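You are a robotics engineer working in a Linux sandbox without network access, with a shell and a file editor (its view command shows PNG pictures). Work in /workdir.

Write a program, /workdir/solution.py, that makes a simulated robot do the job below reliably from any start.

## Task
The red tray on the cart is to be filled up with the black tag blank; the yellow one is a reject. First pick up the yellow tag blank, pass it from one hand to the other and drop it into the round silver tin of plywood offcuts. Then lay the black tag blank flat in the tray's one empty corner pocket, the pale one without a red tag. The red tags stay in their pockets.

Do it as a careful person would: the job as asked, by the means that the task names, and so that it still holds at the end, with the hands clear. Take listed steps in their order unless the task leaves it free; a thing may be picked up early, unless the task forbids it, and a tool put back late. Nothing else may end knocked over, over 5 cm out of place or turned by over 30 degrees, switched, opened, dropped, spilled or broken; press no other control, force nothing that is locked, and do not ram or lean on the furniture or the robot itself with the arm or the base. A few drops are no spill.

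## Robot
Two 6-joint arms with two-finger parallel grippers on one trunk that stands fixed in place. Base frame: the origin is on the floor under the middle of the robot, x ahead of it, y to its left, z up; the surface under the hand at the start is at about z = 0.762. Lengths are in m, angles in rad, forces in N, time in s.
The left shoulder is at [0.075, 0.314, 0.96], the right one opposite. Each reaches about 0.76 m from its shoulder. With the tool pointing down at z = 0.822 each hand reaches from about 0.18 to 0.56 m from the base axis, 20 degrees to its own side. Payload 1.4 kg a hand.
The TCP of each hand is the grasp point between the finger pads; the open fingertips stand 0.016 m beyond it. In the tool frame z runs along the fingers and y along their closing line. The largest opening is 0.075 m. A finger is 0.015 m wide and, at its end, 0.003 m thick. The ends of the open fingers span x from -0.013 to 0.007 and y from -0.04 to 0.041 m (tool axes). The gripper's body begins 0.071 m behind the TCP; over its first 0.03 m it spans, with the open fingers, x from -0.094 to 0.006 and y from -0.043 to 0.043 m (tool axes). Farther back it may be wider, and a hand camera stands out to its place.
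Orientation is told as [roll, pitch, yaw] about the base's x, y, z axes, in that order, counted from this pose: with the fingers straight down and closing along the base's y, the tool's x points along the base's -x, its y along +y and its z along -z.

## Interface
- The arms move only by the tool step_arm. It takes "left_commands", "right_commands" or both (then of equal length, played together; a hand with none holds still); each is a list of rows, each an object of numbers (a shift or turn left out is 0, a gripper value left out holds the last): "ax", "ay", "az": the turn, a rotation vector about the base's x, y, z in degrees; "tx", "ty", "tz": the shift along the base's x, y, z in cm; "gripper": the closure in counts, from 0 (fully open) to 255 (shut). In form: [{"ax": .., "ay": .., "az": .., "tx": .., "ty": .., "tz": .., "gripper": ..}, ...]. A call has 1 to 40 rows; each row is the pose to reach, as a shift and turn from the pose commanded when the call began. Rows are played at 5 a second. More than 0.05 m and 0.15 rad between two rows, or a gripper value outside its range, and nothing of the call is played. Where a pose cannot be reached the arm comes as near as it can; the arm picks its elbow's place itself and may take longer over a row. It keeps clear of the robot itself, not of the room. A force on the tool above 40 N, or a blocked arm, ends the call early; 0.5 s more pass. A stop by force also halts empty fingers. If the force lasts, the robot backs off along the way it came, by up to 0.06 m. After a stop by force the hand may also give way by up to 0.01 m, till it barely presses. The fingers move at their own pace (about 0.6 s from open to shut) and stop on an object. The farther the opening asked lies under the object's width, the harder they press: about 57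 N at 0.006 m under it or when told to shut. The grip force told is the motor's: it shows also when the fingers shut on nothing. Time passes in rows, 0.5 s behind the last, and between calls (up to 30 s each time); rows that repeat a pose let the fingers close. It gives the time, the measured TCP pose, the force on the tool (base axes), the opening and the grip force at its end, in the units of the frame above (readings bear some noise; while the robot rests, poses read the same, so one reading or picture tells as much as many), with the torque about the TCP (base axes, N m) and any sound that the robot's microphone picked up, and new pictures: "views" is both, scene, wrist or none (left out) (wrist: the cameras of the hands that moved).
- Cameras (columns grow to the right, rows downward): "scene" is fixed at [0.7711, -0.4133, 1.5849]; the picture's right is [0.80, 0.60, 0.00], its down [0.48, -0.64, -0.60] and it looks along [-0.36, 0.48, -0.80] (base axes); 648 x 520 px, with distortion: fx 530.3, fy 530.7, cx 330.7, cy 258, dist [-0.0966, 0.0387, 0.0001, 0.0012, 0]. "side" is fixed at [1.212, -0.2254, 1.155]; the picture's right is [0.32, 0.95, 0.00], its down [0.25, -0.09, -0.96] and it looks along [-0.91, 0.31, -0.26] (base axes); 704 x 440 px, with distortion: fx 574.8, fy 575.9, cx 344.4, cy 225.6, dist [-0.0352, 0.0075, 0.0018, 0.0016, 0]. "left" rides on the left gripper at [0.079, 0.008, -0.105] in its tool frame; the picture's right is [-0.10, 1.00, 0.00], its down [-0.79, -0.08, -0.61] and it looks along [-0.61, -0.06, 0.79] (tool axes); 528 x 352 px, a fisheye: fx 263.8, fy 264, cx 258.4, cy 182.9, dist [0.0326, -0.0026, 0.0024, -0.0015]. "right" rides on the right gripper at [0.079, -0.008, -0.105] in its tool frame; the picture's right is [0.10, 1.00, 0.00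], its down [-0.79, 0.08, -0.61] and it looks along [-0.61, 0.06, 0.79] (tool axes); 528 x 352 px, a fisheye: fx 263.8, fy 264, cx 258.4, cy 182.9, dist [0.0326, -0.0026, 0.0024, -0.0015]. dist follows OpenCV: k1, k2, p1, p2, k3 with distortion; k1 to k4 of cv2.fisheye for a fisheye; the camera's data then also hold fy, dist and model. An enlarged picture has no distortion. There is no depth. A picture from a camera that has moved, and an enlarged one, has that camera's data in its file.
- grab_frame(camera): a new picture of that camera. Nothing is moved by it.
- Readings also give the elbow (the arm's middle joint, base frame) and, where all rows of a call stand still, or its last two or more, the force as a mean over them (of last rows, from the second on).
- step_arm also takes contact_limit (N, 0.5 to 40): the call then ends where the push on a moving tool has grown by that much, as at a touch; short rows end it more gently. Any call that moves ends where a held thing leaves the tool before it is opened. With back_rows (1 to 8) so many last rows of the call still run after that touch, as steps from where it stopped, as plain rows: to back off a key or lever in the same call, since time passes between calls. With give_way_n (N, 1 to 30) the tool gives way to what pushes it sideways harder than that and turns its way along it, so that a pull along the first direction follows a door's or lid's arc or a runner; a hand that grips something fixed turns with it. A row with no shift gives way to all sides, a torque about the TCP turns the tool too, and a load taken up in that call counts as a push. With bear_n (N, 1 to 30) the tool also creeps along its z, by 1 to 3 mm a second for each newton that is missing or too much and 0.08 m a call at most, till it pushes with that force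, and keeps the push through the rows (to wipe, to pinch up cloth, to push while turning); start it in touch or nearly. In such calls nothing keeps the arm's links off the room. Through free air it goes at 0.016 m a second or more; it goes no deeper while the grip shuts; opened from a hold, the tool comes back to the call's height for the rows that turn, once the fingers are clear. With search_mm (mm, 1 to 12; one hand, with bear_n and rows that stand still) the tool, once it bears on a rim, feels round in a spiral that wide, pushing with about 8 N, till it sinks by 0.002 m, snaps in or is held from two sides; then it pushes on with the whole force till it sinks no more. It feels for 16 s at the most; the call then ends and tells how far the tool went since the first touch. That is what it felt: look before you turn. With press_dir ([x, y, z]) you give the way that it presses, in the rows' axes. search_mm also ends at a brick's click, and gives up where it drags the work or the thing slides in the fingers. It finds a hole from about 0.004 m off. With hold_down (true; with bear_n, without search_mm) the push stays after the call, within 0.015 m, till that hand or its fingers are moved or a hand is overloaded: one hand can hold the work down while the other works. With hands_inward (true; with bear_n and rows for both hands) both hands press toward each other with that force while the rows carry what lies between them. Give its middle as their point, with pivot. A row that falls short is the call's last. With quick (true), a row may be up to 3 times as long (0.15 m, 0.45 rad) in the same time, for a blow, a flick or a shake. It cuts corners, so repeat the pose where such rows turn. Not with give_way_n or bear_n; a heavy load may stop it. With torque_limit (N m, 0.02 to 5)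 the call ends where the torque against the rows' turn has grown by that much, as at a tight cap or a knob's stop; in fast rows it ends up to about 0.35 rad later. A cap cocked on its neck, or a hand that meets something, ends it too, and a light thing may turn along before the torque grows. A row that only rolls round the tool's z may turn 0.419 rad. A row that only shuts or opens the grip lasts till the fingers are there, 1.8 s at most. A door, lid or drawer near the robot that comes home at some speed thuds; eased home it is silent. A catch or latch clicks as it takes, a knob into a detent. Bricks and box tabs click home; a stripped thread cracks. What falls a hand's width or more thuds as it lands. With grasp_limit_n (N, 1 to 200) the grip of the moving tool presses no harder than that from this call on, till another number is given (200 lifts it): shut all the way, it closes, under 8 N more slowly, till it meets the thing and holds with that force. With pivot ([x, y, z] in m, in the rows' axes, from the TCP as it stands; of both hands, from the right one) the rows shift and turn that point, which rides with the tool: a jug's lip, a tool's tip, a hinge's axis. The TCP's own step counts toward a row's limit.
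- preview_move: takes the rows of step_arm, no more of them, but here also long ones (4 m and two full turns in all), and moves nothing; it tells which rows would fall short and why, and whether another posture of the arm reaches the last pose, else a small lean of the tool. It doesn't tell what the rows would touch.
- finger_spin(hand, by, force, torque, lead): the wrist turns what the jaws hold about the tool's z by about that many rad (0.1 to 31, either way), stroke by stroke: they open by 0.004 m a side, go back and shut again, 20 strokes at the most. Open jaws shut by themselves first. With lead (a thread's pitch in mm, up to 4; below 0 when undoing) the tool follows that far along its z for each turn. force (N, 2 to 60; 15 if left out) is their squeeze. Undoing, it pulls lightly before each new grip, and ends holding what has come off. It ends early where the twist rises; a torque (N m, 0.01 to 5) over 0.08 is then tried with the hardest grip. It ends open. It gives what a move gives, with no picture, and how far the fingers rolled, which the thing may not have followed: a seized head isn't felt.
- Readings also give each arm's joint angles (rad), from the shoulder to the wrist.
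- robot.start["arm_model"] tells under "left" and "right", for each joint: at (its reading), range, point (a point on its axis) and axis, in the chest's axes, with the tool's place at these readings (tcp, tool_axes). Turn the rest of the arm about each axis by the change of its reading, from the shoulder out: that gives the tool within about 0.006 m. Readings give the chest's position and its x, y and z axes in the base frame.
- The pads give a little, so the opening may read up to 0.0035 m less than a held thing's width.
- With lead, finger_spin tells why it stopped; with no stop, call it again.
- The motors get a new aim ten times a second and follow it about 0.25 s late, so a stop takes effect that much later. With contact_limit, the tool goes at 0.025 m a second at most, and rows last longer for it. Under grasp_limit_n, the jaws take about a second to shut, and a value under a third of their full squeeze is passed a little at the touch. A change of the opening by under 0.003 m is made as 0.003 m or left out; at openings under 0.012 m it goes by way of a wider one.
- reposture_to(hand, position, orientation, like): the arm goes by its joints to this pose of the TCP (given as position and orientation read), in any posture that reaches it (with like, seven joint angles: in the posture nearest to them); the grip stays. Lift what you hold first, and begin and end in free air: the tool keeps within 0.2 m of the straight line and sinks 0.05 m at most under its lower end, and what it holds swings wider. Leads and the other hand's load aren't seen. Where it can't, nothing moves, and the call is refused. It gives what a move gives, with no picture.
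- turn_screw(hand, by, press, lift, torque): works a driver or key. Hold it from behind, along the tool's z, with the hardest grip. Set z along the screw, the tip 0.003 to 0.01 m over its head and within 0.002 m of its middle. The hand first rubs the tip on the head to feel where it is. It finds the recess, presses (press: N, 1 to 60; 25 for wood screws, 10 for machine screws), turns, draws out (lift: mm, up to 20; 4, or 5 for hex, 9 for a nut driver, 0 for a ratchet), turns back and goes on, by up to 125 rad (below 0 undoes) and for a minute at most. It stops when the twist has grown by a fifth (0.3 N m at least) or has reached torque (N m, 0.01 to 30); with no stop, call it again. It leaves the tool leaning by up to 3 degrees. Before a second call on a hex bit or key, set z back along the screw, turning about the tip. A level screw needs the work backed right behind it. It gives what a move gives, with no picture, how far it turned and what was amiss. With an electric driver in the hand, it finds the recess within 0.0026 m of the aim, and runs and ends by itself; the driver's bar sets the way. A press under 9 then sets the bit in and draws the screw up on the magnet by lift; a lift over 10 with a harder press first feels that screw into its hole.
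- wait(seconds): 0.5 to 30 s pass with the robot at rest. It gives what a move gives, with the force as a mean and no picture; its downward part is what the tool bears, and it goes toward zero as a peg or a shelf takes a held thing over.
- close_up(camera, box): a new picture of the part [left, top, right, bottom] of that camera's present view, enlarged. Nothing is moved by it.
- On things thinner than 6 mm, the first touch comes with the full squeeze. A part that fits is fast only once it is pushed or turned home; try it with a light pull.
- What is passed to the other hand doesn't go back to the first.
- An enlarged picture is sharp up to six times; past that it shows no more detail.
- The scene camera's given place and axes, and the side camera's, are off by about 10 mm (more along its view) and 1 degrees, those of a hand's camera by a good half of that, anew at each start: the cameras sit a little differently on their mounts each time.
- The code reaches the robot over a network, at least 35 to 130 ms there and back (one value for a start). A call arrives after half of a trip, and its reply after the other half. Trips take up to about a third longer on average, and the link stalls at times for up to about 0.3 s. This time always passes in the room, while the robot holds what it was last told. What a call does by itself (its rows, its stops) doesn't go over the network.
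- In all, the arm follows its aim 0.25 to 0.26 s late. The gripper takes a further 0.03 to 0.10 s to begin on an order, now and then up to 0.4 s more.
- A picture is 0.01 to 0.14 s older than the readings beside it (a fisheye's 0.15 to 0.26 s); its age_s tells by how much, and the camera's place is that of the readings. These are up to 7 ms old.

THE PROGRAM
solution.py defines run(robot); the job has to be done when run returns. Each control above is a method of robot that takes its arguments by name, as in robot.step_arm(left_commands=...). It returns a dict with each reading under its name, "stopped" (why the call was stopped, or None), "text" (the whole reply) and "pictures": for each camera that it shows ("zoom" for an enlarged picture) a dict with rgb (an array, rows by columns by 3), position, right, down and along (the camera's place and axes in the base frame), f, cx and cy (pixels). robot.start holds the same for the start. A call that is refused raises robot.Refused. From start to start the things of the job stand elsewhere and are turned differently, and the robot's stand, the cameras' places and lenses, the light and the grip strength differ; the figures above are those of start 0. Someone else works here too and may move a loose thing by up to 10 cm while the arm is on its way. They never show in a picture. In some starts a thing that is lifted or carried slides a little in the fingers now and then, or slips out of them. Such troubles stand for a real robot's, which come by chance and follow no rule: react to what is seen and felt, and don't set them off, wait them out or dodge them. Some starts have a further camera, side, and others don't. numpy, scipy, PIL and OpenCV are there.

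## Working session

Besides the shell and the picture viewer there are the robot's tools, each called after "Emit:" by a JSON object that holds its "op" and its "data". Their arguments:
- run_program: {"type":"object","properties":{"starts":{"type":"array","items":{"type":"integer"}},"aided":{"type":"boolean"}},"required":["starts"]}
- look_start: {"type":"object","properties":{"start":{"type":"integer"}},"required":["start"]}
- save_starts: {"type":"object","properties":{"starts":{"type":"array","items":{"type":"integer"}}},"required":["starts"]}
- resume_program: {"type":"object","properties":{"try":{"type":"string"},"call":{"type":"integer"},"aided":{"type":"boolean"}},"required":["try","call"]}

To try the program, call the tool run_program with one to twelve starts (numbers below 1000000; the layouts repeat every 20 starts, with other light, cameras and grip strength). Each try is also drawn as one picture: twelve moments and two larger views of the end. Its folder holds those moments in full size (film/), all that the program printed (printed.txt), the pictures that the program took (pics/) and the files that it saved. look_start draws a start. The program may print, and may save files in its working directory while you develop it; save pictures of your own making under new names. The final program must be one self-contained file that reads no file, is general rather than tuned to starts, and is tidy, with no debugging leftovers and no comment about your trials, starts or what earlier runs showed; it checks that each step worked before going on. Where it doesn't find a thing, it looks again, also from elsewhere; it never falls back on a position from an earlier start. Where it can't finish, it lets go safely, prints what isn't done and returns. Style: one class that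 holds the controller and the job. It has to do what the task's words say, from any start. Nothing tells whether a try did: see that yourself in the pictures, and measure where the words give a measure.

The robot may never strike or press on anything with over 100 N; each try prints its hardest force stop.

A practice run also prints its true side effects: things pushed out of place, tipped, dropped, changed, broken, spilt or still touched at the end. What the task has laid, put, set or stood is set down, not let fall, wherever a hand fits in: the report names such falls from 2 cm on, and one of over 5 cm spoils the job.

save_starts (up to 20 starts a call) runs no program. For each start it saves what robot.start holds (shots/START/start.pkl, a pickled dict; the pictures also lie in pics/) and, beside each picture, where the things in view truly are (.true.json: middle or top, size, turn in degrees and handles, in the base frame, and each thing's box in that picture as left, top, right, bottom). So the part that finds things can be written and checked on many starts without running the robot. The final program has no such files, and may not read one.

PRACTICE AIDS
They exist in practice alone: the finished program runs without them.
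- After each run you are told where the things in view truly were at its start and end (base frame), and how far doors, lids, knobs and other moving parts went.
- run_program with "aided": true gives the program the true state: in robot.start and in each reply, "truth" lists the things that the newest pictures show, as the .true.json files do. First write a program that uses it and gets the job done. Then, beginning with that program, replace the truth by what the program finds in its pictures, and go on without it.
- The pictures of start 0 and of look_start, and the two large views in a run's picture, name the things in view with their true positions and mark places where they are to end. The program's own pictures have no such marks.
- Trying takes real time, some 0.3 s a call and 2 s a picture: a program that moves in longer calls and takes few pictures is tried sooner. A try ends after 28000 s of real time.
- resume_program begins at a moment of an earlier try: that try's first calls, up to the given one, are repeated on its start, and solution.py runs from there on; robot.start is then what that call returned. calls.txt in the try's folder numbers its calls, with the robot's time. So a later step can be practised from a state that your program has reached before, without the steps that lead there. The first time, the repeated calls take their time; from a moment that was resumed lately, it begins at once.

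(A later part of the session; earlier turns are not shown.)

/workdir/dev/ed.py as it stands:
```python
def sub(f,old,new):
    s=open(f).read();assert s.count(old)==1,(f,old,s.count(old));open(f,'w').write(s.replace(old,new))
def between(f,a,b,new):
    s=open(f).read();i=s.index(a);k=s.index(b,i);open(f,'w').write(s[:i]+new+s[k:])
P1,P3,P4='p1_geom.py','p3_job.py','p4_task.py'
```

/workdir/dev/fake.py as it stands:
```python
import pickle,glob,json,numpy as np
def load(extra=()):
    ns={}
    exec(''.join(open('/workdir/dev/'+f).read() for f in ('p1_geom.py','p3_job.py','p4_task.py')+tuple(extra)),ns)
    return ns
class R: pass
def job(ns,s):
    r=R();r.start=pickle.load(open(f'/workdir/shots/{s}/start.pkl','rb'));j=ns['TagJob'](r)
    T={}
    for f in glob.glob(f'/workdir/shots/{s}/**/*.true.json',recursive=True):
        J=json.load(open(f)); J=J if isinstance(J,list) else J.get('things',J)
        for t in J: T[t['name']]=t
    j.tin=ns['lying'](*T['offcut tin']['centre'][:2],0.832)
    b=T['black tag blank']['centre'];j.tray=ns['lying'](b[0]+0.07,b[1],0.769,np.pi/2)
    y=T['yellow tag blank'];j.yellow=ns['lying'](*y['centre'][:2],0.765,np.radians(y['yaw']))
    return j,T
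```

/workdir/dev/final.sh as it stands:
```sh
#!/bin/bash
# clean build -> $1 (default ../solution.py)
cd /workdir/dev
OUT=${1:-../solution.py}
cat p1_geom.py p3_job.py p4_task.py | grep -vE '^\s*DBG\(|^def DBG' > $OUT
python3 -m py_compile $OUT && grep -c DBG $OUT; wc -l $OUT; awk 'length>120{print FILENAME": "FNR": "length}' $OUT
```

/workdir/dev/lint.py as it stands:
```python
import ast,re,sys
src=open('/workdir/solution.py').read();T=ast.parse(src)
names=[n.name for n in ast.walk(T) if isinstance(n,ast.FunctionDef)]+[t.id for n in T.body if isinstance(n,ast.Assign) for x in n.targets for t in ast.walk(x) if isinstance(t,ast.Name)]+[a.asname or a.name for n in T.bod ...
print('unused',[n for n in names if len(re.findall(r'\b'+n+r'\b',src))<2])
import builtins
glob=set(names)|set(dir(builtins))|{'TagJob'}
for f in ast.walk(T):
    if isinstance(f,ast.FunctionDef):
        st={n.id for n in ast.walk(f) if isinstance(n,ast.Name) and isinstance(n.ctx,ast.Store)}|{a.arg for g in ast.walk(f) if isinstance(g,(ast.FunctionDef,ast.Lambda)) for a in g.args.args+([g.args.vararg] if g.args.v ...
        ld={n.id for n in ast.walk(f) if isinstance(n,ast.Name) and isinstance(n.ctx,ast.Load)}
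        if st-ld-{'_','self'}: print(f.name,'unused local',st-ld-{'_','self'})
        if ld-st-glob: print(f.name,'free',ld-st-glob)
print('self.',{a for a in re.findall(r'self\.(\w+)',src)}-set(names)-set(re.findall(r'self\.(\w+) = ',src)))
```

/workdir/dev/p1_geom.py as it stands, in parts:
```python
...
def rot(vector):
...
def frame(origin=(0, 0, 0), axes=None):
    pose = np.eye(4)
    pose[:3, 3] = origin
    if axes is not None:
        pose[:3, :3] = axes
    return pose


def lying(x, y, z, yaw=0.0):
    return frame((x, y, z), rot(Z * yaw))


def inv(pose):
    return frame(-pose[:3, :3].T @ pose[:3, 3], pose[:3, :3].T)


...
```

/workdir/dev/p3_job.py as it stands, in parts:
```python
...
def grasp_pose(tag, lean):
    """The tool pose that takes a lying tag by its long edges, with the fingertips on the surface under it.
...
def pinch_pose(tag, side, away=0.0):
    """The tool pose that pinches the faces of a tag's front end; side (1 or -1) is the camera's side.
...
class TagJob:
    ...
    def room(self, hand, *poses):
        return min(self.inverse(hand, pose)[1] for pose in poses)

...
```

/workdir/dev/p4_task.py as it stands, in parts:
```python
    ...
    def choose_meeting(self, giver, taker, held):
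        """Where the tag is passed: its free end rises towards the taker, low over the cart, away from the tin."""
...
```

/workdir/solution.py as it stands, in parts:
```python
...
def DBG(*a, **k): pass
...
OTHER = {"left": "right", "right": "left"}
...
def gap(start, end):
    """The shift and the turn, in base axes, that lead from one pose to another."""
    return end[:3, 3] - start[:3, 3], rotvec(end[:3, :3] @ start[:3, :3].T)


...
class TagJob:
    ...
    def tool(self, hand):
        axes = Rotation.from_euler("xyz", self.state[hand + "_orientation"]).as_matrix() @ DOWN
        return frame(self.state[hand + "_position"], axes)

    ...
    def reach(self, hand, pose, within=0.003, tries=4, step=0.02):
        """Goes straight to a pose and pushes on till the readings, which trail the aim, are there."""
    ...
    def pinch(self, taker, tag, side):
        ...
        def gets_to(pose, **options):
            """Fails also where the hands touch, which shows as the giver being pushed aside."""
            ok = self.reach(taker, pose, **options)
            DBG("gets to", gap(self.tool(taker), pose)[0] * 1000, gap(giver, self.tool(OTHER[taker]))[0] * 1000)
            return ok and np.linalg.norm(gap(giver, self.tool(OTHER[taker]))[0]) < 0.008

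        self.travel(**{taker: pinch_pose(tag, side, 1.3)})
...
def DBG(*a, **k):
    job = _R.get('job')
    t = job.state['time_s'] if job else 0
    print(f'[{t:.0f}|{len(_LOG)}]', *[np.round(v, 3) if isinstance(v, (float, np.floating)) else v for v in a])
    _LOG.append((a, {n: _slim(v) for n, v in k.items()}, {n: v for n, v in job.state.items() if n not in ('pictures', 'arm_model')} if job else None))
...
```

View /workdir/dev/v.png

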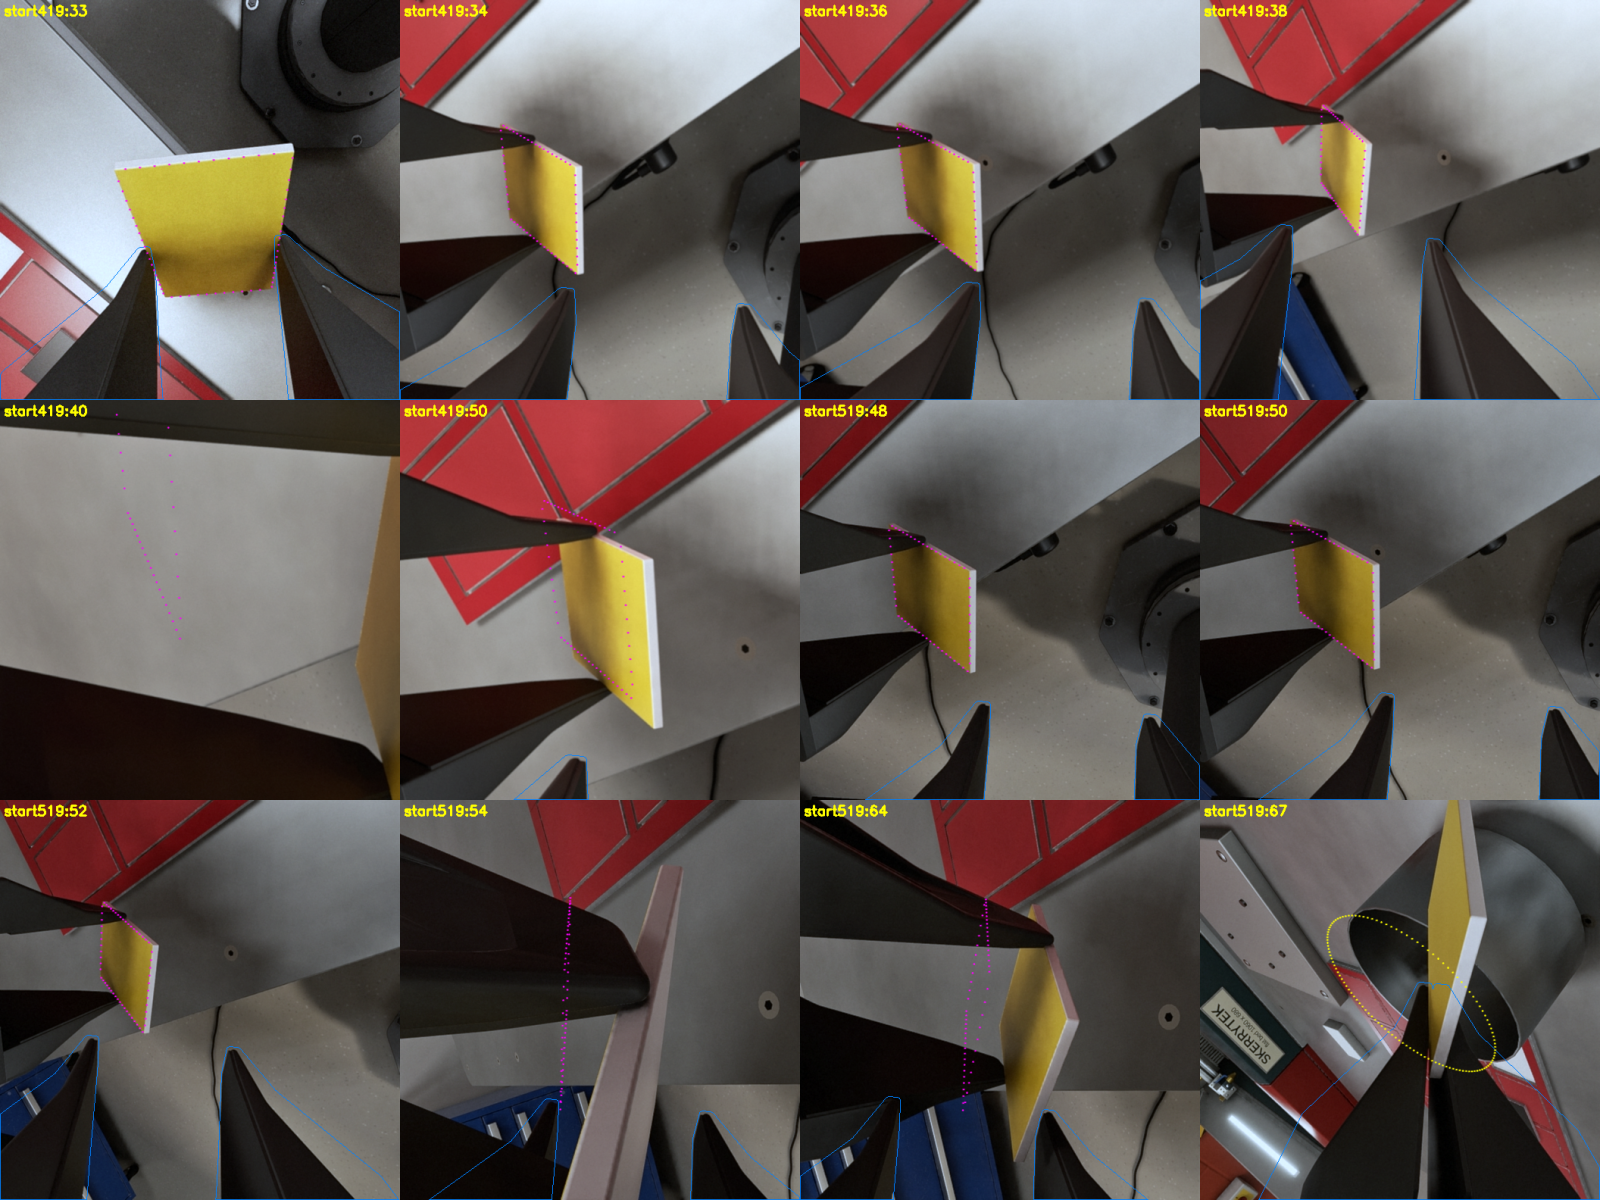

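```bash
cd /workdir/dev && cat > t29.py <<'E'
import fake,numpy as np,time,glob,json
np.set_printoptions(precision=2,suppress=True,linewidth=200)
ns=fake.load()
for k in ('grasp_pose','inv','moved','lying','Z','Y','frame','rot','pinch_pose'): globals()[k]=ns[k]
j,T=fake.job(ns,19)
base=j.chain['right']['point'][0]
for lean in (0,10,15):
    held=inv(grasp_pose(np.eye(4),np.radians(lean)))
    for x in (0.4,0.44,0.48,0.52,0.56):
        row=[]
        for y in np.arange(-0.15,0.21,0.05):
            best=-1
            for swing in (0,-.3,.3):
                tag=lying(x,y,0.88,np.arctan2(base[1]-y,base[0]-x)+swing)@frame(axes=rot(-Y*.75))
                r=j.room('left',tag@inv(held))
                for side in (1,-1) if r>0 else ():
                    best=max(best,min(r,j.room('right',*(pinch_pose(tag,side,a) for a in (0,1.3)))))
            row.append(best)
        print(lean,x,np.array(row))
for s in range(20):
    j,T=fake.job(ns,s);held=inv(grasp_pose(np.eye(4),0))
    m,side=j.choose_meeting('left','right',held)
    print(s,m[:2,3],side,'tray',j.tray[:2,3],'plug',T.get('stop box plug',{}).get('centre'))
E
python3 t29.py
```

```text
0 0.4 [-1.   -1.    0.1   0.06 -0.02 -0.22 -1.   -1.  ]
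0 0.44 [-1.   -1.   -1.   -0.01 -0.15 -1.   -1.   -1.  ]
0 0.48 [-1 -1 -1 -1 -1 -1 -1 -1]
0 0.52 [-1 -1 -1 -1 -1 -1 -1 -1]
0 0.56 [-1 -1 -1 -1 -1 -1 -1 -1]
10 0.4 [-1.   -1.    0.1   0.06 -0.02 -0.22 -1.   -1.  ]
10 0.44 [-1.   -1.   -1.   -0.01 -0.15 -1.   -1.   -1.  ]
10 0.48 [-1 -1 -1 -1 -1 -1 -1 -1]
10 0.52 [-1 -1 -1 -1 -1 -1 -1 -1]
10 0.56 [-1 -1 -1 -1 -1 -1 -1 -1]
15 0.4 [-1.   -1.    0.1   0.06 -0.02 -0.22 -1.   -1.  ]
15 0.44 [-1.   -1.   -1.   -0.01 -0.15 -1.   -1.   -1.  ]
15 0.48 [-1 -1 -1 -1 -1 -1 -1 -1]
15 0.52 [-1 -1 -1 -1 -1 -1 -1 -1]
15 0.56 [-1 -1 -1 -1 -1 -1 -1 -1]
0 [0.4 0. ] 1 tray [0.52 0.14] plug [0.284, -0.135, 0.592]
1 [ 0.4  -0.05] 1 tray [0.43 0.1 ] plug None
2 [ 0.4  -0.05] 1 tray [ 0.47 -0.03] plug None
3 [0.4 0. ] 1 tray [0.52 0.26] plug None
4 [0.4 0. ] 1 tray [0.52 0.22] plug [0.284, -0.085, 0.592]
5 [0.4 0. ] 1 tray [0.51 0.05] plug None
6 [ 0.4  -0.05] 1 tray [0.46 0.05] plug None
7 [ 0.4  -0.05] 1 tray [0.52 0.14] plug None
8 [ 0.4  -0.05] 1 tray [0.45 0.1 ] plug None
9 [0.4 0. ] 1 tray [0.52 0.1 ] plug None
10 [ 0.4  -0.05] 1 tray [ 0.52 -0.11] plug None
11 [ 0.4  -0.05] 1 tray [ 0.52 -0.06] plug None
12 [ 0.4  -0.05] 1 tray [ 0.52 -0.03] plug None
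13 [0.4 0. ] 1 tray [0.52 0.25] plug [0.284, -0.035, 0.592]
14 [0.4 0. ] 1 tray [0.52 0.17] plug [0.284, -0.085, 0.592]
15 [0.4 0. ] 1 tray [0.48 0.1 ] plug None
16 [ 0.4  -0.05] 1 tray [ 0.52 -0.04] plug None
17 [0.4 0. ] 1 tray [0.57 0.28] plug [0.334, -0.035, 0.592]
18 [0.4 0. ] 1 tray [0.47 0.21] plug None
19 [ 0.4  -0.05] 1 tray [ 0.62 -0.01] plug None
```

```bash
cd /workdir/dev && python3 - <<'E'
from ed import *
sub(P4,'''            ok = self.reach(taker, pose, **options)
            DBG("gets to", gap(self.tool(taker), pose)[0] * 1000, gap(giver, self.tool(OTHER[taker]))[0] * 1000)
            return ok and np.linalg.norm(gap(giver, self.tool(OTHER[taker]))[0]) < 0.008
''','''            played = self.reach(taker, pose, **options)
            DBG("gets to", gap(self.tool(taker), pose)[0] * 1000, gap(giver, self.tool(OTHER[taker]))[0] * 1000)
            return played and np.linalg.norm(gap(giver, self.tool(OTHER[taker]))[0]) < 0.008
''')
E
./final.sh && python3 lint.py; md5sum ../solution.py; cp ../solution.py final_v2.py; diff final_v1.py final_v2.py | grep '^>' | cut -c3-
```

```text
0
1291 ../solution.py
unused ['__init__']
score free {'outside', 'inside', 'seen', 'step'}
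posed free {'start'}
run free {'why'}
misses free {'good', 'edges', 'across', 'found'}
clearance free {'self'}
gets_to free {'self', 'giver', 'taker'}
ready free {'held', 'wanted', 'self', 'hand', 'low'}
self. set()
1eddfed3be7072debf821dfc704bd7d3  ../solution.py
OTHER = {"left": "right", "right": "left"}
LEANS = np.radians([0, 5, -5, 10, -10, 15, -15, 20, -20, 25, -25, 30, 35, 40])
    new pose, which edge points are in clear sight (not tiny and far off) and which lie on an edge.
    return posed(change), shown & (scale > 700), good
    ways = [shown & (np.abs(TRAY_EDGES[1] @ normal) > 0.5) for normal in (X, Y)]
    fair = all(good[way].sum() > max(25, 0.4 * way.sum()) for way in ways)
def crowding(pose, tin):
    """How far the gripper, at this pose, would reach into the space round the tin."""
    points = apply(inv(tin) @ pose, np.vstack(hand_parts(0.03) + hand_parts(0.06)))
    return max(0, np.minimum(TIN_R + 0.015 - np.hypot(*points.T[:2]), 0.01 - points[:, 2]).max())


def in_the_way(held):
    """Whether a hand leans so far over the tag it holds that its camera is in the other hand's way."""
    return held[2, 0] < -0.3


        self.taken = {}                 # for each hand, the pose in which it last gripped a tag
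        path = [self.forward(hand, start + (end - start) * k)[0] for k in eased]
        return self.straight(self.aim[hand], coarse[0])[:-1] + path
    def choose_grasp(self, hands, places, tin, turn_cost=0.0):
        turn_cost counts against swapping the tag's ends.
        for hand, (facing, toll) in itertools.product(hands, ((np.eye(4), 0.0), (HALF_TURN, turn_cost))):
            for lean in LEANS if len(places) == 1 else LEANS[:-2]:      # steep leans are too coarse to lay a tag
                overlap = max(crowding(pose, tin) for pose in poses)
                    cost = toll + abs(lean) + 3 * max(0, 0.15 - room) - 0.05 * room + 40 * overlap
                if room > 0.15 and overlap == 0:
        """Chooses a grasp that takes the black tag at least half-way.

        A hand that is at work stays so if it can, and turns round only for a clear gain, as each of
        its postures shows the tag in a slightly different place.
        """
        tin, plans = self.tin, [[tag]]
        if tray is not None:
            pocket = self.pocket(tray, tag)
            tin = moved(self.tin, gap(self.pocket(self.tray, tag), pocket)[0])      # as it stands to the pocket
            plans = [[tag, pocket], [tag, midway(tag, pocket)]]
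        for places in plans:
            choice = (hand and self.choose_grasp([hand], places, tin, 0.3)) or self.choose_grasp(hands, places, tin)
    def squeezes(self, hand, least, most):
        return least < self.opening(hand) < most and self.state[hand + "_finger_force"] > 5

        return self.squeezes(hand, TAG_W - 0.005, TAG_W + 0.003)
        return self.squeezes(hand, 0.001, 2 * TAG_T)
    def take(self, hand):
        self.taken[hand] = self.tool(hand)
        self.grip(hand, 0, 6)

            self.take(hand)
        """Sets down what a hand may hold, opens it and parks it. From high up, it first goes back where it took it."""
        if self.holds_tag(hand) and self.tool(hand)[2, 3] > TOP + 0.08:
            self.hover(hand, self.taken[hand], 0.06)
            if self.tool(hand)[2, 3] < TOP + (0.04 if self.holds_edges(hand) else 0.07):
                break                   # a stop higher up may be the joints' friction
    def bring_nearer(self, hand, held, lay):
        """Sets the tag down at the nearest spot beside the tray from which the hand can take it upright."""
        def clearance(tag):
            return min(0.1, (np.abs((inv(self.tray) @ tag)[:2, 3]) - (TRAY_L / 2, TRAY_W / 2)).max())

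        options = []
        for shift in itertools.product(np.arange(-0.18, 0.01, 0.02), np.arange(-0.12, 0.13, 0.03), [0]):
            spot = moved(lay, shift)
            risk = max(0, clearance(lay) - clearance(spot)) + max(0, self.tray[0, 3] - TRAY_W / 2 - spot[0, 3])
            room = self.room(hand, moved(grasp_pose(spot, 0), Z * 0.045), spot @ inv(held))
            options.append((np.linalg.norm(shift) + 5 * risk + max(0, 0.15 - room), shift))
        self.reach(hand, moved(self.tool(hand), Z * CARRY))
        self.advance(hand, moved(lay, min(options)[1] + Z * 2 * CARRY) @ inv(held), lay)
        self.let_go(hand)

                        nearness = max(0, 0.2 - np.linalg.norm(gap(tag, self.tin)[0][:2]))
                            options.append((min(both, 0.3) - 5 * nearness + x - 0.2 * abs(y), len(options), tag, side))
        giver, places = self.tool(OTHER[taker]), []

        def gets_to(pose, **options):
            """Fails also where the hands touch, which shows as the giver being pushed aside."""
            played = self.reach(taker, pose, **options)
            return played and np.linalg.norm(gap(giver, self.tool(OTHER[taker]))[0]) < 0.008

            if not gets_to(pinch_pose(tag, side, away)):
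        if not (gets_to(level) and gets_to(pinch_pose(tag, side), within=0.002, step=0.012)):
        self.take(taker)
    def hand_over(self, giver, held):
        """Passes the yellow tag. Returns its pose in the taker's tool, or None if it lies on the cart again."""
        taker = OTHER[giver]
        for _ in range(2):
            if held is None or in_the_way(held):
                break
        self.let_go(giver)
        return None
            held, lay = lifted
            if taker is None and in_the_way(held):
                self.bring_nearer(grasp[0], held, lay)
                continue
                held = self.hand_over(grasp[0], held)
                taker = OTHER[grasp[0]]
        raise RuntimeError("the yellow tag blank could not be picked up, passed on and kept hold of")
    def rests(self, hand):
        """Whether a hand bears on something under it."""
        return self.state[hand + "_wrist_force"][2] > 5

                return margin > wanted and heights.mean() < low + (0.005 if self.rests(hand) else 0.0015)
                if self.rests(hand):
                    shift[2] = max(shift[2], 0)
        cramped = self.room(grasp[0], pose) < 0 or crowding(pose, self.tin) > 0.012
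            for hand in sorted(HANDS, key=self.holds_tag):
```

Emit:
{"op": "run_program", "data": {"starts": [640,641,642,643,644,645,646,647,648,649]}}

```text
start 640: the program ran to its end; ended at 179 s after 170 calls; force stops 0; side effects: none; picture: runs/031_start640/film.png
truly, at the start (base frame, m): yellow tag blank middle [0.538, 0.376, 0.764], turned 152.0 degrees; offcut tin middle [0.573, -0.13, 0.797], turned -122.0 degrees; black tag blank middle [0.45, 0.14, 0.771], turned -90.0 degrees; red tray corner pocket top [0.426, 0.016, 0.766], turned -90.0 degrees; plywood offcut middle [0.555, -0.159, 0.769], turned -32.0 degrees; plywood offcut middle [0.54, -0.122, 0.769], turned -104.0 degrees; plywood offcut middle [0.595, -0.156, 0.769], turned 40.0 degrees; plywood offcut middle [0.571, -0.096, 0.769], turned -176.0 degrees; plywood offcut middle [0.604, -0.117, 0.769], turned 112.0 degrees; red tag blank middle [0.482, 0.016, 0.768], turned -90.0 degrees; stop box plug middle [0.284, -0.135, 0.592], turned -90.0 degrees; red tag blank middle [0.559, 0.016, 0.768], turned -90.0 degrees; red tag blank middle [0.427, 0.264, 0.768], turned -90.0 degrees; red tag blank middle [0.613, 0.016, 0.768], turned -90.0 degrees; white plastic block middle [0.76, -0.145, 0.769], turned -82.0 degrees; red tag blank middle [0.427, 0.099, 0.768], turned -90.0 degrees
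truly, at the end (base frame, m): yellow tag blank middle [0.57, -0.132, 0.774], turned -158.0 degrees; offcut tin middle [0.573, -0.13, 0.797], turned -122.0 degrees; black tag blank middle [0.426, 0.017, 0.768], turned -90.0 degrees; red tray corner pocket top [0.427, 0.016, 0.766], turned -90.0 degrees; red tag blank middle [0.427, 0.264, 0.768], turned -90.0 degrees; red tag blank middle [0.482, 0.264, 0.768], turned -90.0 degrees
Done: the yellow tag blank is in the tin, and the black one lies in the tray's corner pocket.

start 641: the program ran to its end; ended at 159 s after 131 calls; force stops 0; side effects: none; picture: runs/031_start641/film.png
truly, at the start (base frame, m): yellow tag blank middle [0.404, 0.485, 0.764], turned -100.0 degrees; offcut tin middle [0.42, -0.254, 0.797], turned -10.0 degrees; black tag blank middle [0.365, 0.1, 0.771], turned -90.0 degrees; red tray corner pocket top [0.341, -0.024, 0.766], turned -90.0 degrees; plywood offcut middle [0.425, -0.288, 0.769], turned 8.0 degrees; plywood offcut middle [0.389, -0.269, 0.769], turned -64.0 degrees; plywood offcut middle [0.453, -0.26, 0.769], turned 80.0 degrees; plywood offcut middle [0.396, -0.23, 0.769], turned -136.0 degrees; plywood offcut middle [0.436, -0.224, 0.769], turned 152.0 degrees; red tag blank middle [0.341, 0.141, 0.768], turned -90.0 degrees; red tag blank middle [0.342, 0.224, 0.768], turned -90.0 degrees; red tag blank middle [0.397, 0.141, 0.768], turned -90.0 degrees; red tag blank middle [0.396, 0.224, 0.768], turned -90.0 degrees; red tag blank middle [0.342, 0.059, 0.768], turned -90.0 degrees; red tag blank middle [0.397, -0.024, 0.768], turned -90.0 degrees; red tag blank middle [0.396, 0.059, 0.768], turned -90.0 degrees
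truly, at the end (base frame, m): yellow tag blank middle [0.433, -0.252, 0.774], turned -172.0 degrees; offcut tin middle [0.42, -0.254, 0.797], turned -10.0 degrees; black tag blank middle [0.342, -0.024, 0.768], turned -90.0 degrees; red tray corner pocket top [0.342, -0.024, 0.766], turned -90.0 degrees; red tag blank middle [0.342, 0.224, 0.768], turned -90.0 degrees; plywood offcut middle [0.389, -0.269, 0.769], turned -64.0 degrees; red tag blank middle [0.397, 0.224, 0.768], turned -90.0 degrees; plywood offcut middle [0.425, -0.288, 0.769], turned 8.0 degrees
Done: the yellow tag blank is in the tin, and the black one lies in the tray's corner pocket.

start 642: the program ran to its end; ended at 173 s after 141 calls; force stops 0; side effects: none; picture: runs/031_start642/film.png
truly, at the start (base frame, m): yellow tag blank middle [0.279, 0.326, 0.764], turned 104.0 degrees; offcut tin middle [0.454, -0.374, 0.797], turned 9.0 degrees; black tag blank middle [0.4, -0.026, 0.771], turned -90.0 degrees; red tray corner pocket top [0.376, -0.15, 0.766], turned -90.0 degrees; red tag blank middle [0.377, 0.098, 0.768], turned -90.0 degrees; red tag blank middle [0.377, 0.015, 0.768], turned -90.0 degrees; red tag blank middle [0.376, -0.067, 0.768], turned -90.0 degrees; red tag blank middle [0.431, -0.15, 0.768], turned -90.0 degrees; red tag blank middle [0.432, 0.098, 0.768], turned -90.0 degrees; red tag blank middle [0.432, 0.015, 0.768], turned -90.0 degrees; red tag blank middle [0.431, -0.067, 0.768], turned -90.0 degrees; red tray middle [0.47, -0.026, 0.765], turned -90.0 degrees; red tag blank middle [0.508, -0.15, 0.768], turned -90.0 degrees; red tag blank middle [0.509, 0.098, 0.768], turned -90.0 degrees; red tag blank middle [0.509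, 0.015, 0.768], turned -90.0 degrees; red tag blank middle [0.508, -0.067, 0.768], turned -90.0 degrees
truly, at the end (base frame, m): yellow tag blank middle [0.465, -0.372, 0.774], turned 166.0 degrees; offcut tin middle [0.454, -0.374, 0.797], turned 9.0 degrees; black tag blank middle [0.377, -0.149, 0.768], turned -90.0 degrees; red tray corner pocket top [0.377, -0.15, 0.766], turned -90.0 degrees; plywood offcut middle [0.43, -0.398, 0.769], turned -45.0 degrees
Done: the yellow tag blank is in the tin, and the black one lies in the tray's corner pocket.

start 643: the program ran to its end; ended at 181 s after 153 calls; force stops 0; side effects: none; picture: runs/031_start643/film.png
truly, at the start (base frame, m): yellow tag blank middle [0.334, 0.525, 0.764], turned -118.0 degrees; offcut tin middle [0.428, -0.069, 0.797], turned -174.0 degrees; black tag blank middle [0.45, 0.255, 0.771], turned -90.0 degrees; red tray corner pocket top [0.426, 0.131, 0.766], turned -90.0 degrees; plywood offcut middle [0.421, -0.102, 0.769], turned -12.0 degrees; plywood offcut middle [0.457, -0.086, 0.769], turned 60.0 degrees; plywood offcut middle [0.394, -0.072, 0.769], turned -84.0 degrees; plywood offcut middle [0.453, -0.046, 0.769], turned 132.0 degrees; plywood offcut middle [0.414, -0.038, 0.769], turned -156.0 degrees; red tag blank middle [0.426, 0.296, 0.768], turned -90.0 degrees; red tag blank middle [0.427, 0.379, 0.768], turned -90.0 degrees; red tag blank middle [0.427, 0.214, 0.768], turned -90.0 degrees; red tag blank middle [0.482, 0.296, 0.768], turned -90.0 degrees; red tag blank middle [0.481, 0.379, 0.768], turned -90.0 degrees; red tag blank middle [0.481, 0.214, 0.768], turned -90.0 degrees; red tray middle [0.52, 0.255, 0.765],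 turned -90.0 degrees
truly, at the end (base frame, m): yellow tag blank middle [0.436, -0.061, 0.774], turned -147.0 degrees; offcut tin middle [0.428, -0.069, 0.797], turned -174.0 degrees; black tag blank middle [0.426, 0.131, 0.768], turned -90.0 degrees; red tray corner pocket top [0.427, 0.131, 0.766], turned -90.0 degrees; red tag blank middle [0.427, 0.379, 0.768], turned -90.0 degrees; red tag blank middle [0.427, 0.296, 0.768], turned -90.0 degrees; red tag blank middle [0.482, 0.379, 0.768], turned -90.0 degrees; red tag blank middle [0.482, 0.296, 0.768], turned -90.0 degrees
Done: the yellow tag blank is in the tin, and the black one lies in the tray's corner pocket.

start 644: the program ran to its end; ended at 162 s after 146 calls; force stops 0; side effects: none; picture: runs/031_start644/film.png
truly, at the start (base frame, m): yellow tag blank middle [0.386, 0.54, 0.764], turned -147.0 degrees; offcut tin middle [0.412, -0.051, 0.797], turned -57.0 degrees; black tag blank middle [0.45, 0.218, 0.771], turned -90.0 degrees; red tray corner pocket top [0.426, 0.094, 0.766], turned -90.0 degrees; plywood offcut middle [0.39, -0.077, 0.769], turned -39.0 degrees; plywood offcut middle [0.43, -0.08, 0.769], turned 33.0 degrees; plywood offcut middle [0.38, -0.039, 0.769], turned -111.0 degrees; red tag blank middle [0.427, 0.342, 0.768], turned -90.0 degrees; plywood offcut middle [0.414, -0.017, 0.769], turned 177.0 degrees; red tag blank middle [0.426, 0.259, 0.768], turned -90.0 degrees; red tag blank middle [0.481, 0.342, 0.768], turned -90.0 degrees; red tag blank middle [0.482, 0.259, 0.768], turned -90.0 degrees; red tag blank middle [0.427, 0.177, 0.768], turned -90.0 degrees; stop box plug middle [0.284, -0.085, 0.592], turned -90.0 degrees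; red tag blank middle [0.558, 0.342, 0.768], turned -90.0 degrees; red tag blank middle [0.481, 0.177, 0.768], turned -90.0 degrees
truly, at the end (base frame, m): yellow tag blank middle [0.421, -0.045, 0.774], turned -143.0 degrees; offcut tin middle [0.412, -0.051, 0.797], turned -58.0 degrees; black tag blank middle [0.427, 0.093, 0.768], turned -90.0 degrees; red tray corner pocket top [0.426, 0.094, 0.766], turned -90.0 degrees; red tag blank middle [0.427, 0.342, 0.768], turned -90.0 degrees; red tag blank middle [0.482, 0.342, 0.768], turned -90.0 degrees; red tag blank middle [0.427, 0.259, 0.768], turned -90.0 degrees
Done: the yellow tag blank is in the tin, and the black one lies in the tray's corner pocket.

start 645: the program ran to its end; ended at 170 s after 147 calls; force stops 0; side effects: none; picture: runs/031_start645/film.png
truly, at the start (base frame, m): yellow tag blank middle [0.405, 0.453, 0.764], turned 163.0 degrees; offcut tin middle [0.445, -0.211, 0.797], turned 5.0 degrees; black tag blank middle [0.436, 0.05, 0.771], turned -90.0 degrees; red tray corner pocket top [0.412, -0.074, 0.766], turned -90.0 degrees; red tag blank middle [0.413, 0.174, 0.768], turned -90.0 degrees; red tag blank middle [0.413, 0.091, 0.768], turned -90.0 degrees; red tag blank middle [0.413, 0.009, 0.768], turned -90.0 degrees; red tag blank middle [0.468, 0.174, 0.768], turned -90.0 degrees; red tag blank middle [0.468, 0.091, 0.768], turned -90.0 degrees; plywood offcut middle [0.416, -0.194, 0.769], turned -121.0 degrees; red tag blank middle [0.467, -0.074, 0.768], turned -90.0 degrees; red tag blank middle [0.468, 0.009, 0.768], turned -90.0 degrees; plywood offcut middle [0.419, -0.233, 0.769], turned -49.0 degrees; red tray middle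 [0.506, 0.05, 0.765], turned -90.0 degrees; red tag blank middle [0.545, 0.174, 0.768], turned -90.0 degrees; plywood offcut middle [0.458, -0.242, 0.769], turned 23.0 degrees
truly, at the end (base frame, m): yellow tag blank middle [0.455, -0.204, 0.774], turned -165.0 degrees; offcut tin middle [0.445, -0.211, 0.797], turned 5.0 degrees; black tag blank middle [0.413, -0.074, 0.768], turned -90.0 degrees; red tray corner pocket top [0.413, -0.074, 0.766], turned -90.0 degrees; plywood offcut middle [0.419, -0.233, 0.769], turned -49.0 degrees
Done: the yellow tag blank is in the tin, and the black one lies in the tray's corner pocket.

start 646: the program ran to its end; ended at 166 s after 144 calls; force stops 0; side effects: none; picture: runs/031_start646/film.png
truly, at the start (base frame, m): yellow tag blank middle [0.369, 0.303, 0.764], turned 33.0 degrees; offcut tin middle [0.488, -0.297, 0.797], turned 160.0 degrees; black tag blank middle [0.388, 0.05, 0.771], turned -90.0 degrees; red tray corner pocket top [0.364, -0.074, 0.766], turned -90.0 degrees; red tag blank middle [0.365, 0.009, 0.768], turned -90.0 degrees; red tag blank middle [0.419, -0.074, 0.768], turned -90.0 degrees; red tag blank middle [0.42, 0.009, 0.768], turned -90.0 degrees; red tag blank middle [0.365, 0.091, 0.768], turned -90.0 degrees; red tag blank middle [0.42, 0.091, 0.768], turned -90.0 degrees; red tag blank middle [0.496, -0.074, 0.768], turned -90.0 degrees; red tray middle [0.458, 0.05, 0.765], turned -90.0 degrees; red tag blank middle [0.497, 0.009, 0.768], turned -90.0 degrees; red tag blank middle [0.365, 0.174, 0.768], turned -90.0 degrees; plywood offcut middle [0.456, -0.286, 0.769], turned -110.0 degrees; plywood offcut middle [0.489, -0.263, 0.769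], turned 178.0 degrees; red tag blank middle [0.551, -0.074, 0.768], turned -90.0 degrees
truly, at the end (base frame, m): yellow tag blank middle [0.494, -0.294, 0.774], turned 6.0 degrees; offcut tin middle [0.488, -0.297, 0.797], turned 160.0 degrees; black tag blank middle [0.365, -0.074, 0.768], turned -90.0 degrees; red tray corner pocket top [0.365, -0.074, 0.766], turned -90.0 degrees; plywood offcut middle [0.466, -0.325, 0.769], turned -37.0 degrees; plywood offcut middle [0.456, -0.286, 0.769], turned -110.0 degrees; plywood offcut middle [0.507, -0.325, 0.769], turned 34.0 degrees
Done: the yellow tag blank is in the tin, and the black one lies in the tray's corner pocket.

start 647: the program ran to its end; ended at 222 s after 209 calls; force stops 0; side effects: none; picture: runs/031_start647/film.png
truly, at the start (base frame, m): yellow tag blank middle [0.485, 0.493, 0.764], turned 158.0 degrees; offcut tin middle [0.466, -0.268, 0.797], turned -6.0 degrees; black tag blank middle [0.45, 0.139, 0.771], turned -90.0 degrees; red tray corner pocket top [0.426, 0.015, 0.766], turned -90.0 degrees; plywood offcut middle [0.437, -0.285, 0.769], turned -60.0 degrees; plywood offcut middle [0.441, -0.245, 0.769], turned -132.0 degrees; plywood offcut middle [0.473, -0.301, 0.769], turned 12.0 degrees; plywood offcut middle [0.48, -0.237, 0.769], turned 156.0 degrees; plywood offcut middle [0.5, -0.271, 0.769], turned 84.0 degrees; red tag blank middle [0.426, 0.18, 0.768], turned -90.0 degrees; red tag blank middle [0.427, 0.263, 0.768], turned -90.0 degrees; red tag blank middle [0.427, 0.098, 0.768], turned -90.0 degrees; red tag blank middle [0.482, 0.18, 0.768], turned -90.0 degrees; red tag blank middle [0.481, 0.263, 0.768], turned -90.0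 degrees; red tag blank middle [0.481, 0.098, 0.768], turned -90.0 degrees; red tag blank middle [0.482, 0.015, 0.768], turned -90.0 degrees
truly, at the end (base frame, m): yellow tag blank middle [0.475, -0.265, 0.774], turned -177.0 degrees; offcut tin middle [0.466, -0.268, 0.797], turned -6.0 degrees; black tag blank middle [0.428, 0.015, 0.768], turned -90.0 degrees; red tray corner pocket top [0.427, 0.015, 0.766], turned -90.0 degrees; red tag blank middle [0.427, 0.263, 0.768], turned -90.0 degrees; plywood offcut middle [0.437, -0.285, 0.769], turned -60.0 degrees; plywood offcut middle [0.473, -0.301, 0.769], turned 12.0 degrees; red tag blank middle [0.482, 0.263, 0.768], turned -90.0 degrees; plywood offcut middle [0.441, -0.245, 0.769], turned -132.0 degrees
Done: the yellow tag blank is in the tin, and the black one lies in the tray's corner pocket.

start 648: the program ran to its end; ended at 184 s after 160 calls; force stops 0; side effects: none; picture: runs/031_start648/film.png
truly, at the start (base frame, m): yellow tag blank middle [0.373, 0.5, 0.764], turned -134.0 degrees; offcut tin middle [0.474, -0.267, 0.797], turned -35.0 degrees; black tag blank middle [0.381, 0.1, 0.771], turned -90.0 degrees; red tray corner pocket top [0.357, -0.024, 0.766], turned -90.0 degrees; red tag blank middle [0.358, 0.224, 0.768], turned -90.0 degrees; red tag blank middle [0.413, 0.224, 0.768], turned -90.0 degrees; red tag blank middle [0.358, 0.141, 0.768], turned -90.0 degrees; red tag blank middle [0.413, 0.141, 0.768], turned -90.0 degrees; red tag blank middle [0.412, -0.024, 0.768], turned -90.0 degrees; red tag blank middle [0.358, 0.059, 0.768], turned -90.0 degrees; red tag blank middle [0.49, 0.224, 0.768], turned -90.0 degrees; red tag blank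 middle [0.413, 0.059, 0.768], turned -90.0 degrees; red tray middle [0.451, 0.1, 0.765], turned -90.0 degrees; red tag blank middle [0.49, 0.141, 0.768], turned -90.0 degrees; red tag blank middle [0.489, -0.024, 0.768], turned -90.0 degrees; red tag blank middle [0.545, 0.224, 0.768], turned -90.0 degrees
truly, at the end (base frame, m): yellow tag blank middle [0.477, -0.263, 0.774], turned -171.0 degrees; offcut tin middle [0.474, -0.267, 0.797], turned -35.0 degrees; black tag blank middle [0.358, -0.023, 0.768], turned -90.0 degrees; red tray corner pocket top [0.358, -0.024, 0.766], turned -90.0 degrees; red tag blank middle [0.358, 0.224, 0.768], turned -90.0 degrees; plywood offcut middle [0.464, -0.3, 0.769], turned -16.0 degrees; plywood offcut middle [0.44, -0.268, 0.769], turned -89.0 degrees; red tag blank middle [0.413, 0.224, 0.768], turned -90.0 degrees
Done: the yellow tag blank is in the tin, and the black one lies in the tray's corner pocket.

start 649: the program ran to its end; ended at 165 s after 131 calls; force stops 0; side effects: none; picture: runs/031_start649/film.png
truly, at the start (base frame, m): yellow tag blank middle [0.356, 0.395, 0.764], turned -136.0 degrees; offcut tin middle [0.495, -0.175, 0.797], turned 64.0 degrees; black tag blank middle [0.451, 0.1, 0.771], turned -90.0 degrees; red tray corner pocket top [0.427, -0.024, 0.766], turned -90.0 degrees; plywood offcut middle [0.465, -0.191, 0.769], turned -62.0 degrees; plywood offcut middle [0.501, -0.208, 0.769], turned 10.0 degrees; plywood offcut middle [0.529, -0.18, 0.769], turned 82.0 degrees; plywood offcut middle [0.51, -0.144, 0.769], turned 154.0 degrees; red tag blank middle [0.428, 0.224, 0.768], turned -90.0 degrees; red tag blank middle [0.427, 0.141,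 0.768], turned -90.0 degrees; red tag blank middle [0.483, -0.024, 0.768], turned -90.0 degrees; red tag blank middle [0.428, 0.059, 0.768], turned -90.0 degrees; red tag blank middle [0.482, 0.224, 0.768], turned -90.0 degrees; red tag blank middle [0.483, 0.141, 0.768], turned -90.0 degrees; red tag blank middle [0.56, -0.024, 0.768], turned -90.0 degrees; red tag blank middle [0.482, 0.059, 0.768], turned -90.0 degrees
truly, at the end (base frame, m): yellow tag blank middle [0.502, -0.169, 0.774], turned -160.0 degrees; offcut tin middle [0.495, -0.175, 0.797], turned 64.0 degrees; black tag blank middle [0.428, -0.023, 0.768], turned -90.0 degrees; red tray corner pocket top [0.428, -0.024, 0.766], turned -90.0 degrees; red tag blank middle [0.428, 0.224, 0.768], turned -90.0 degrees
Done: the yellow tag blank is in the tin, and the black one lies in the tray's corner pocket.
```

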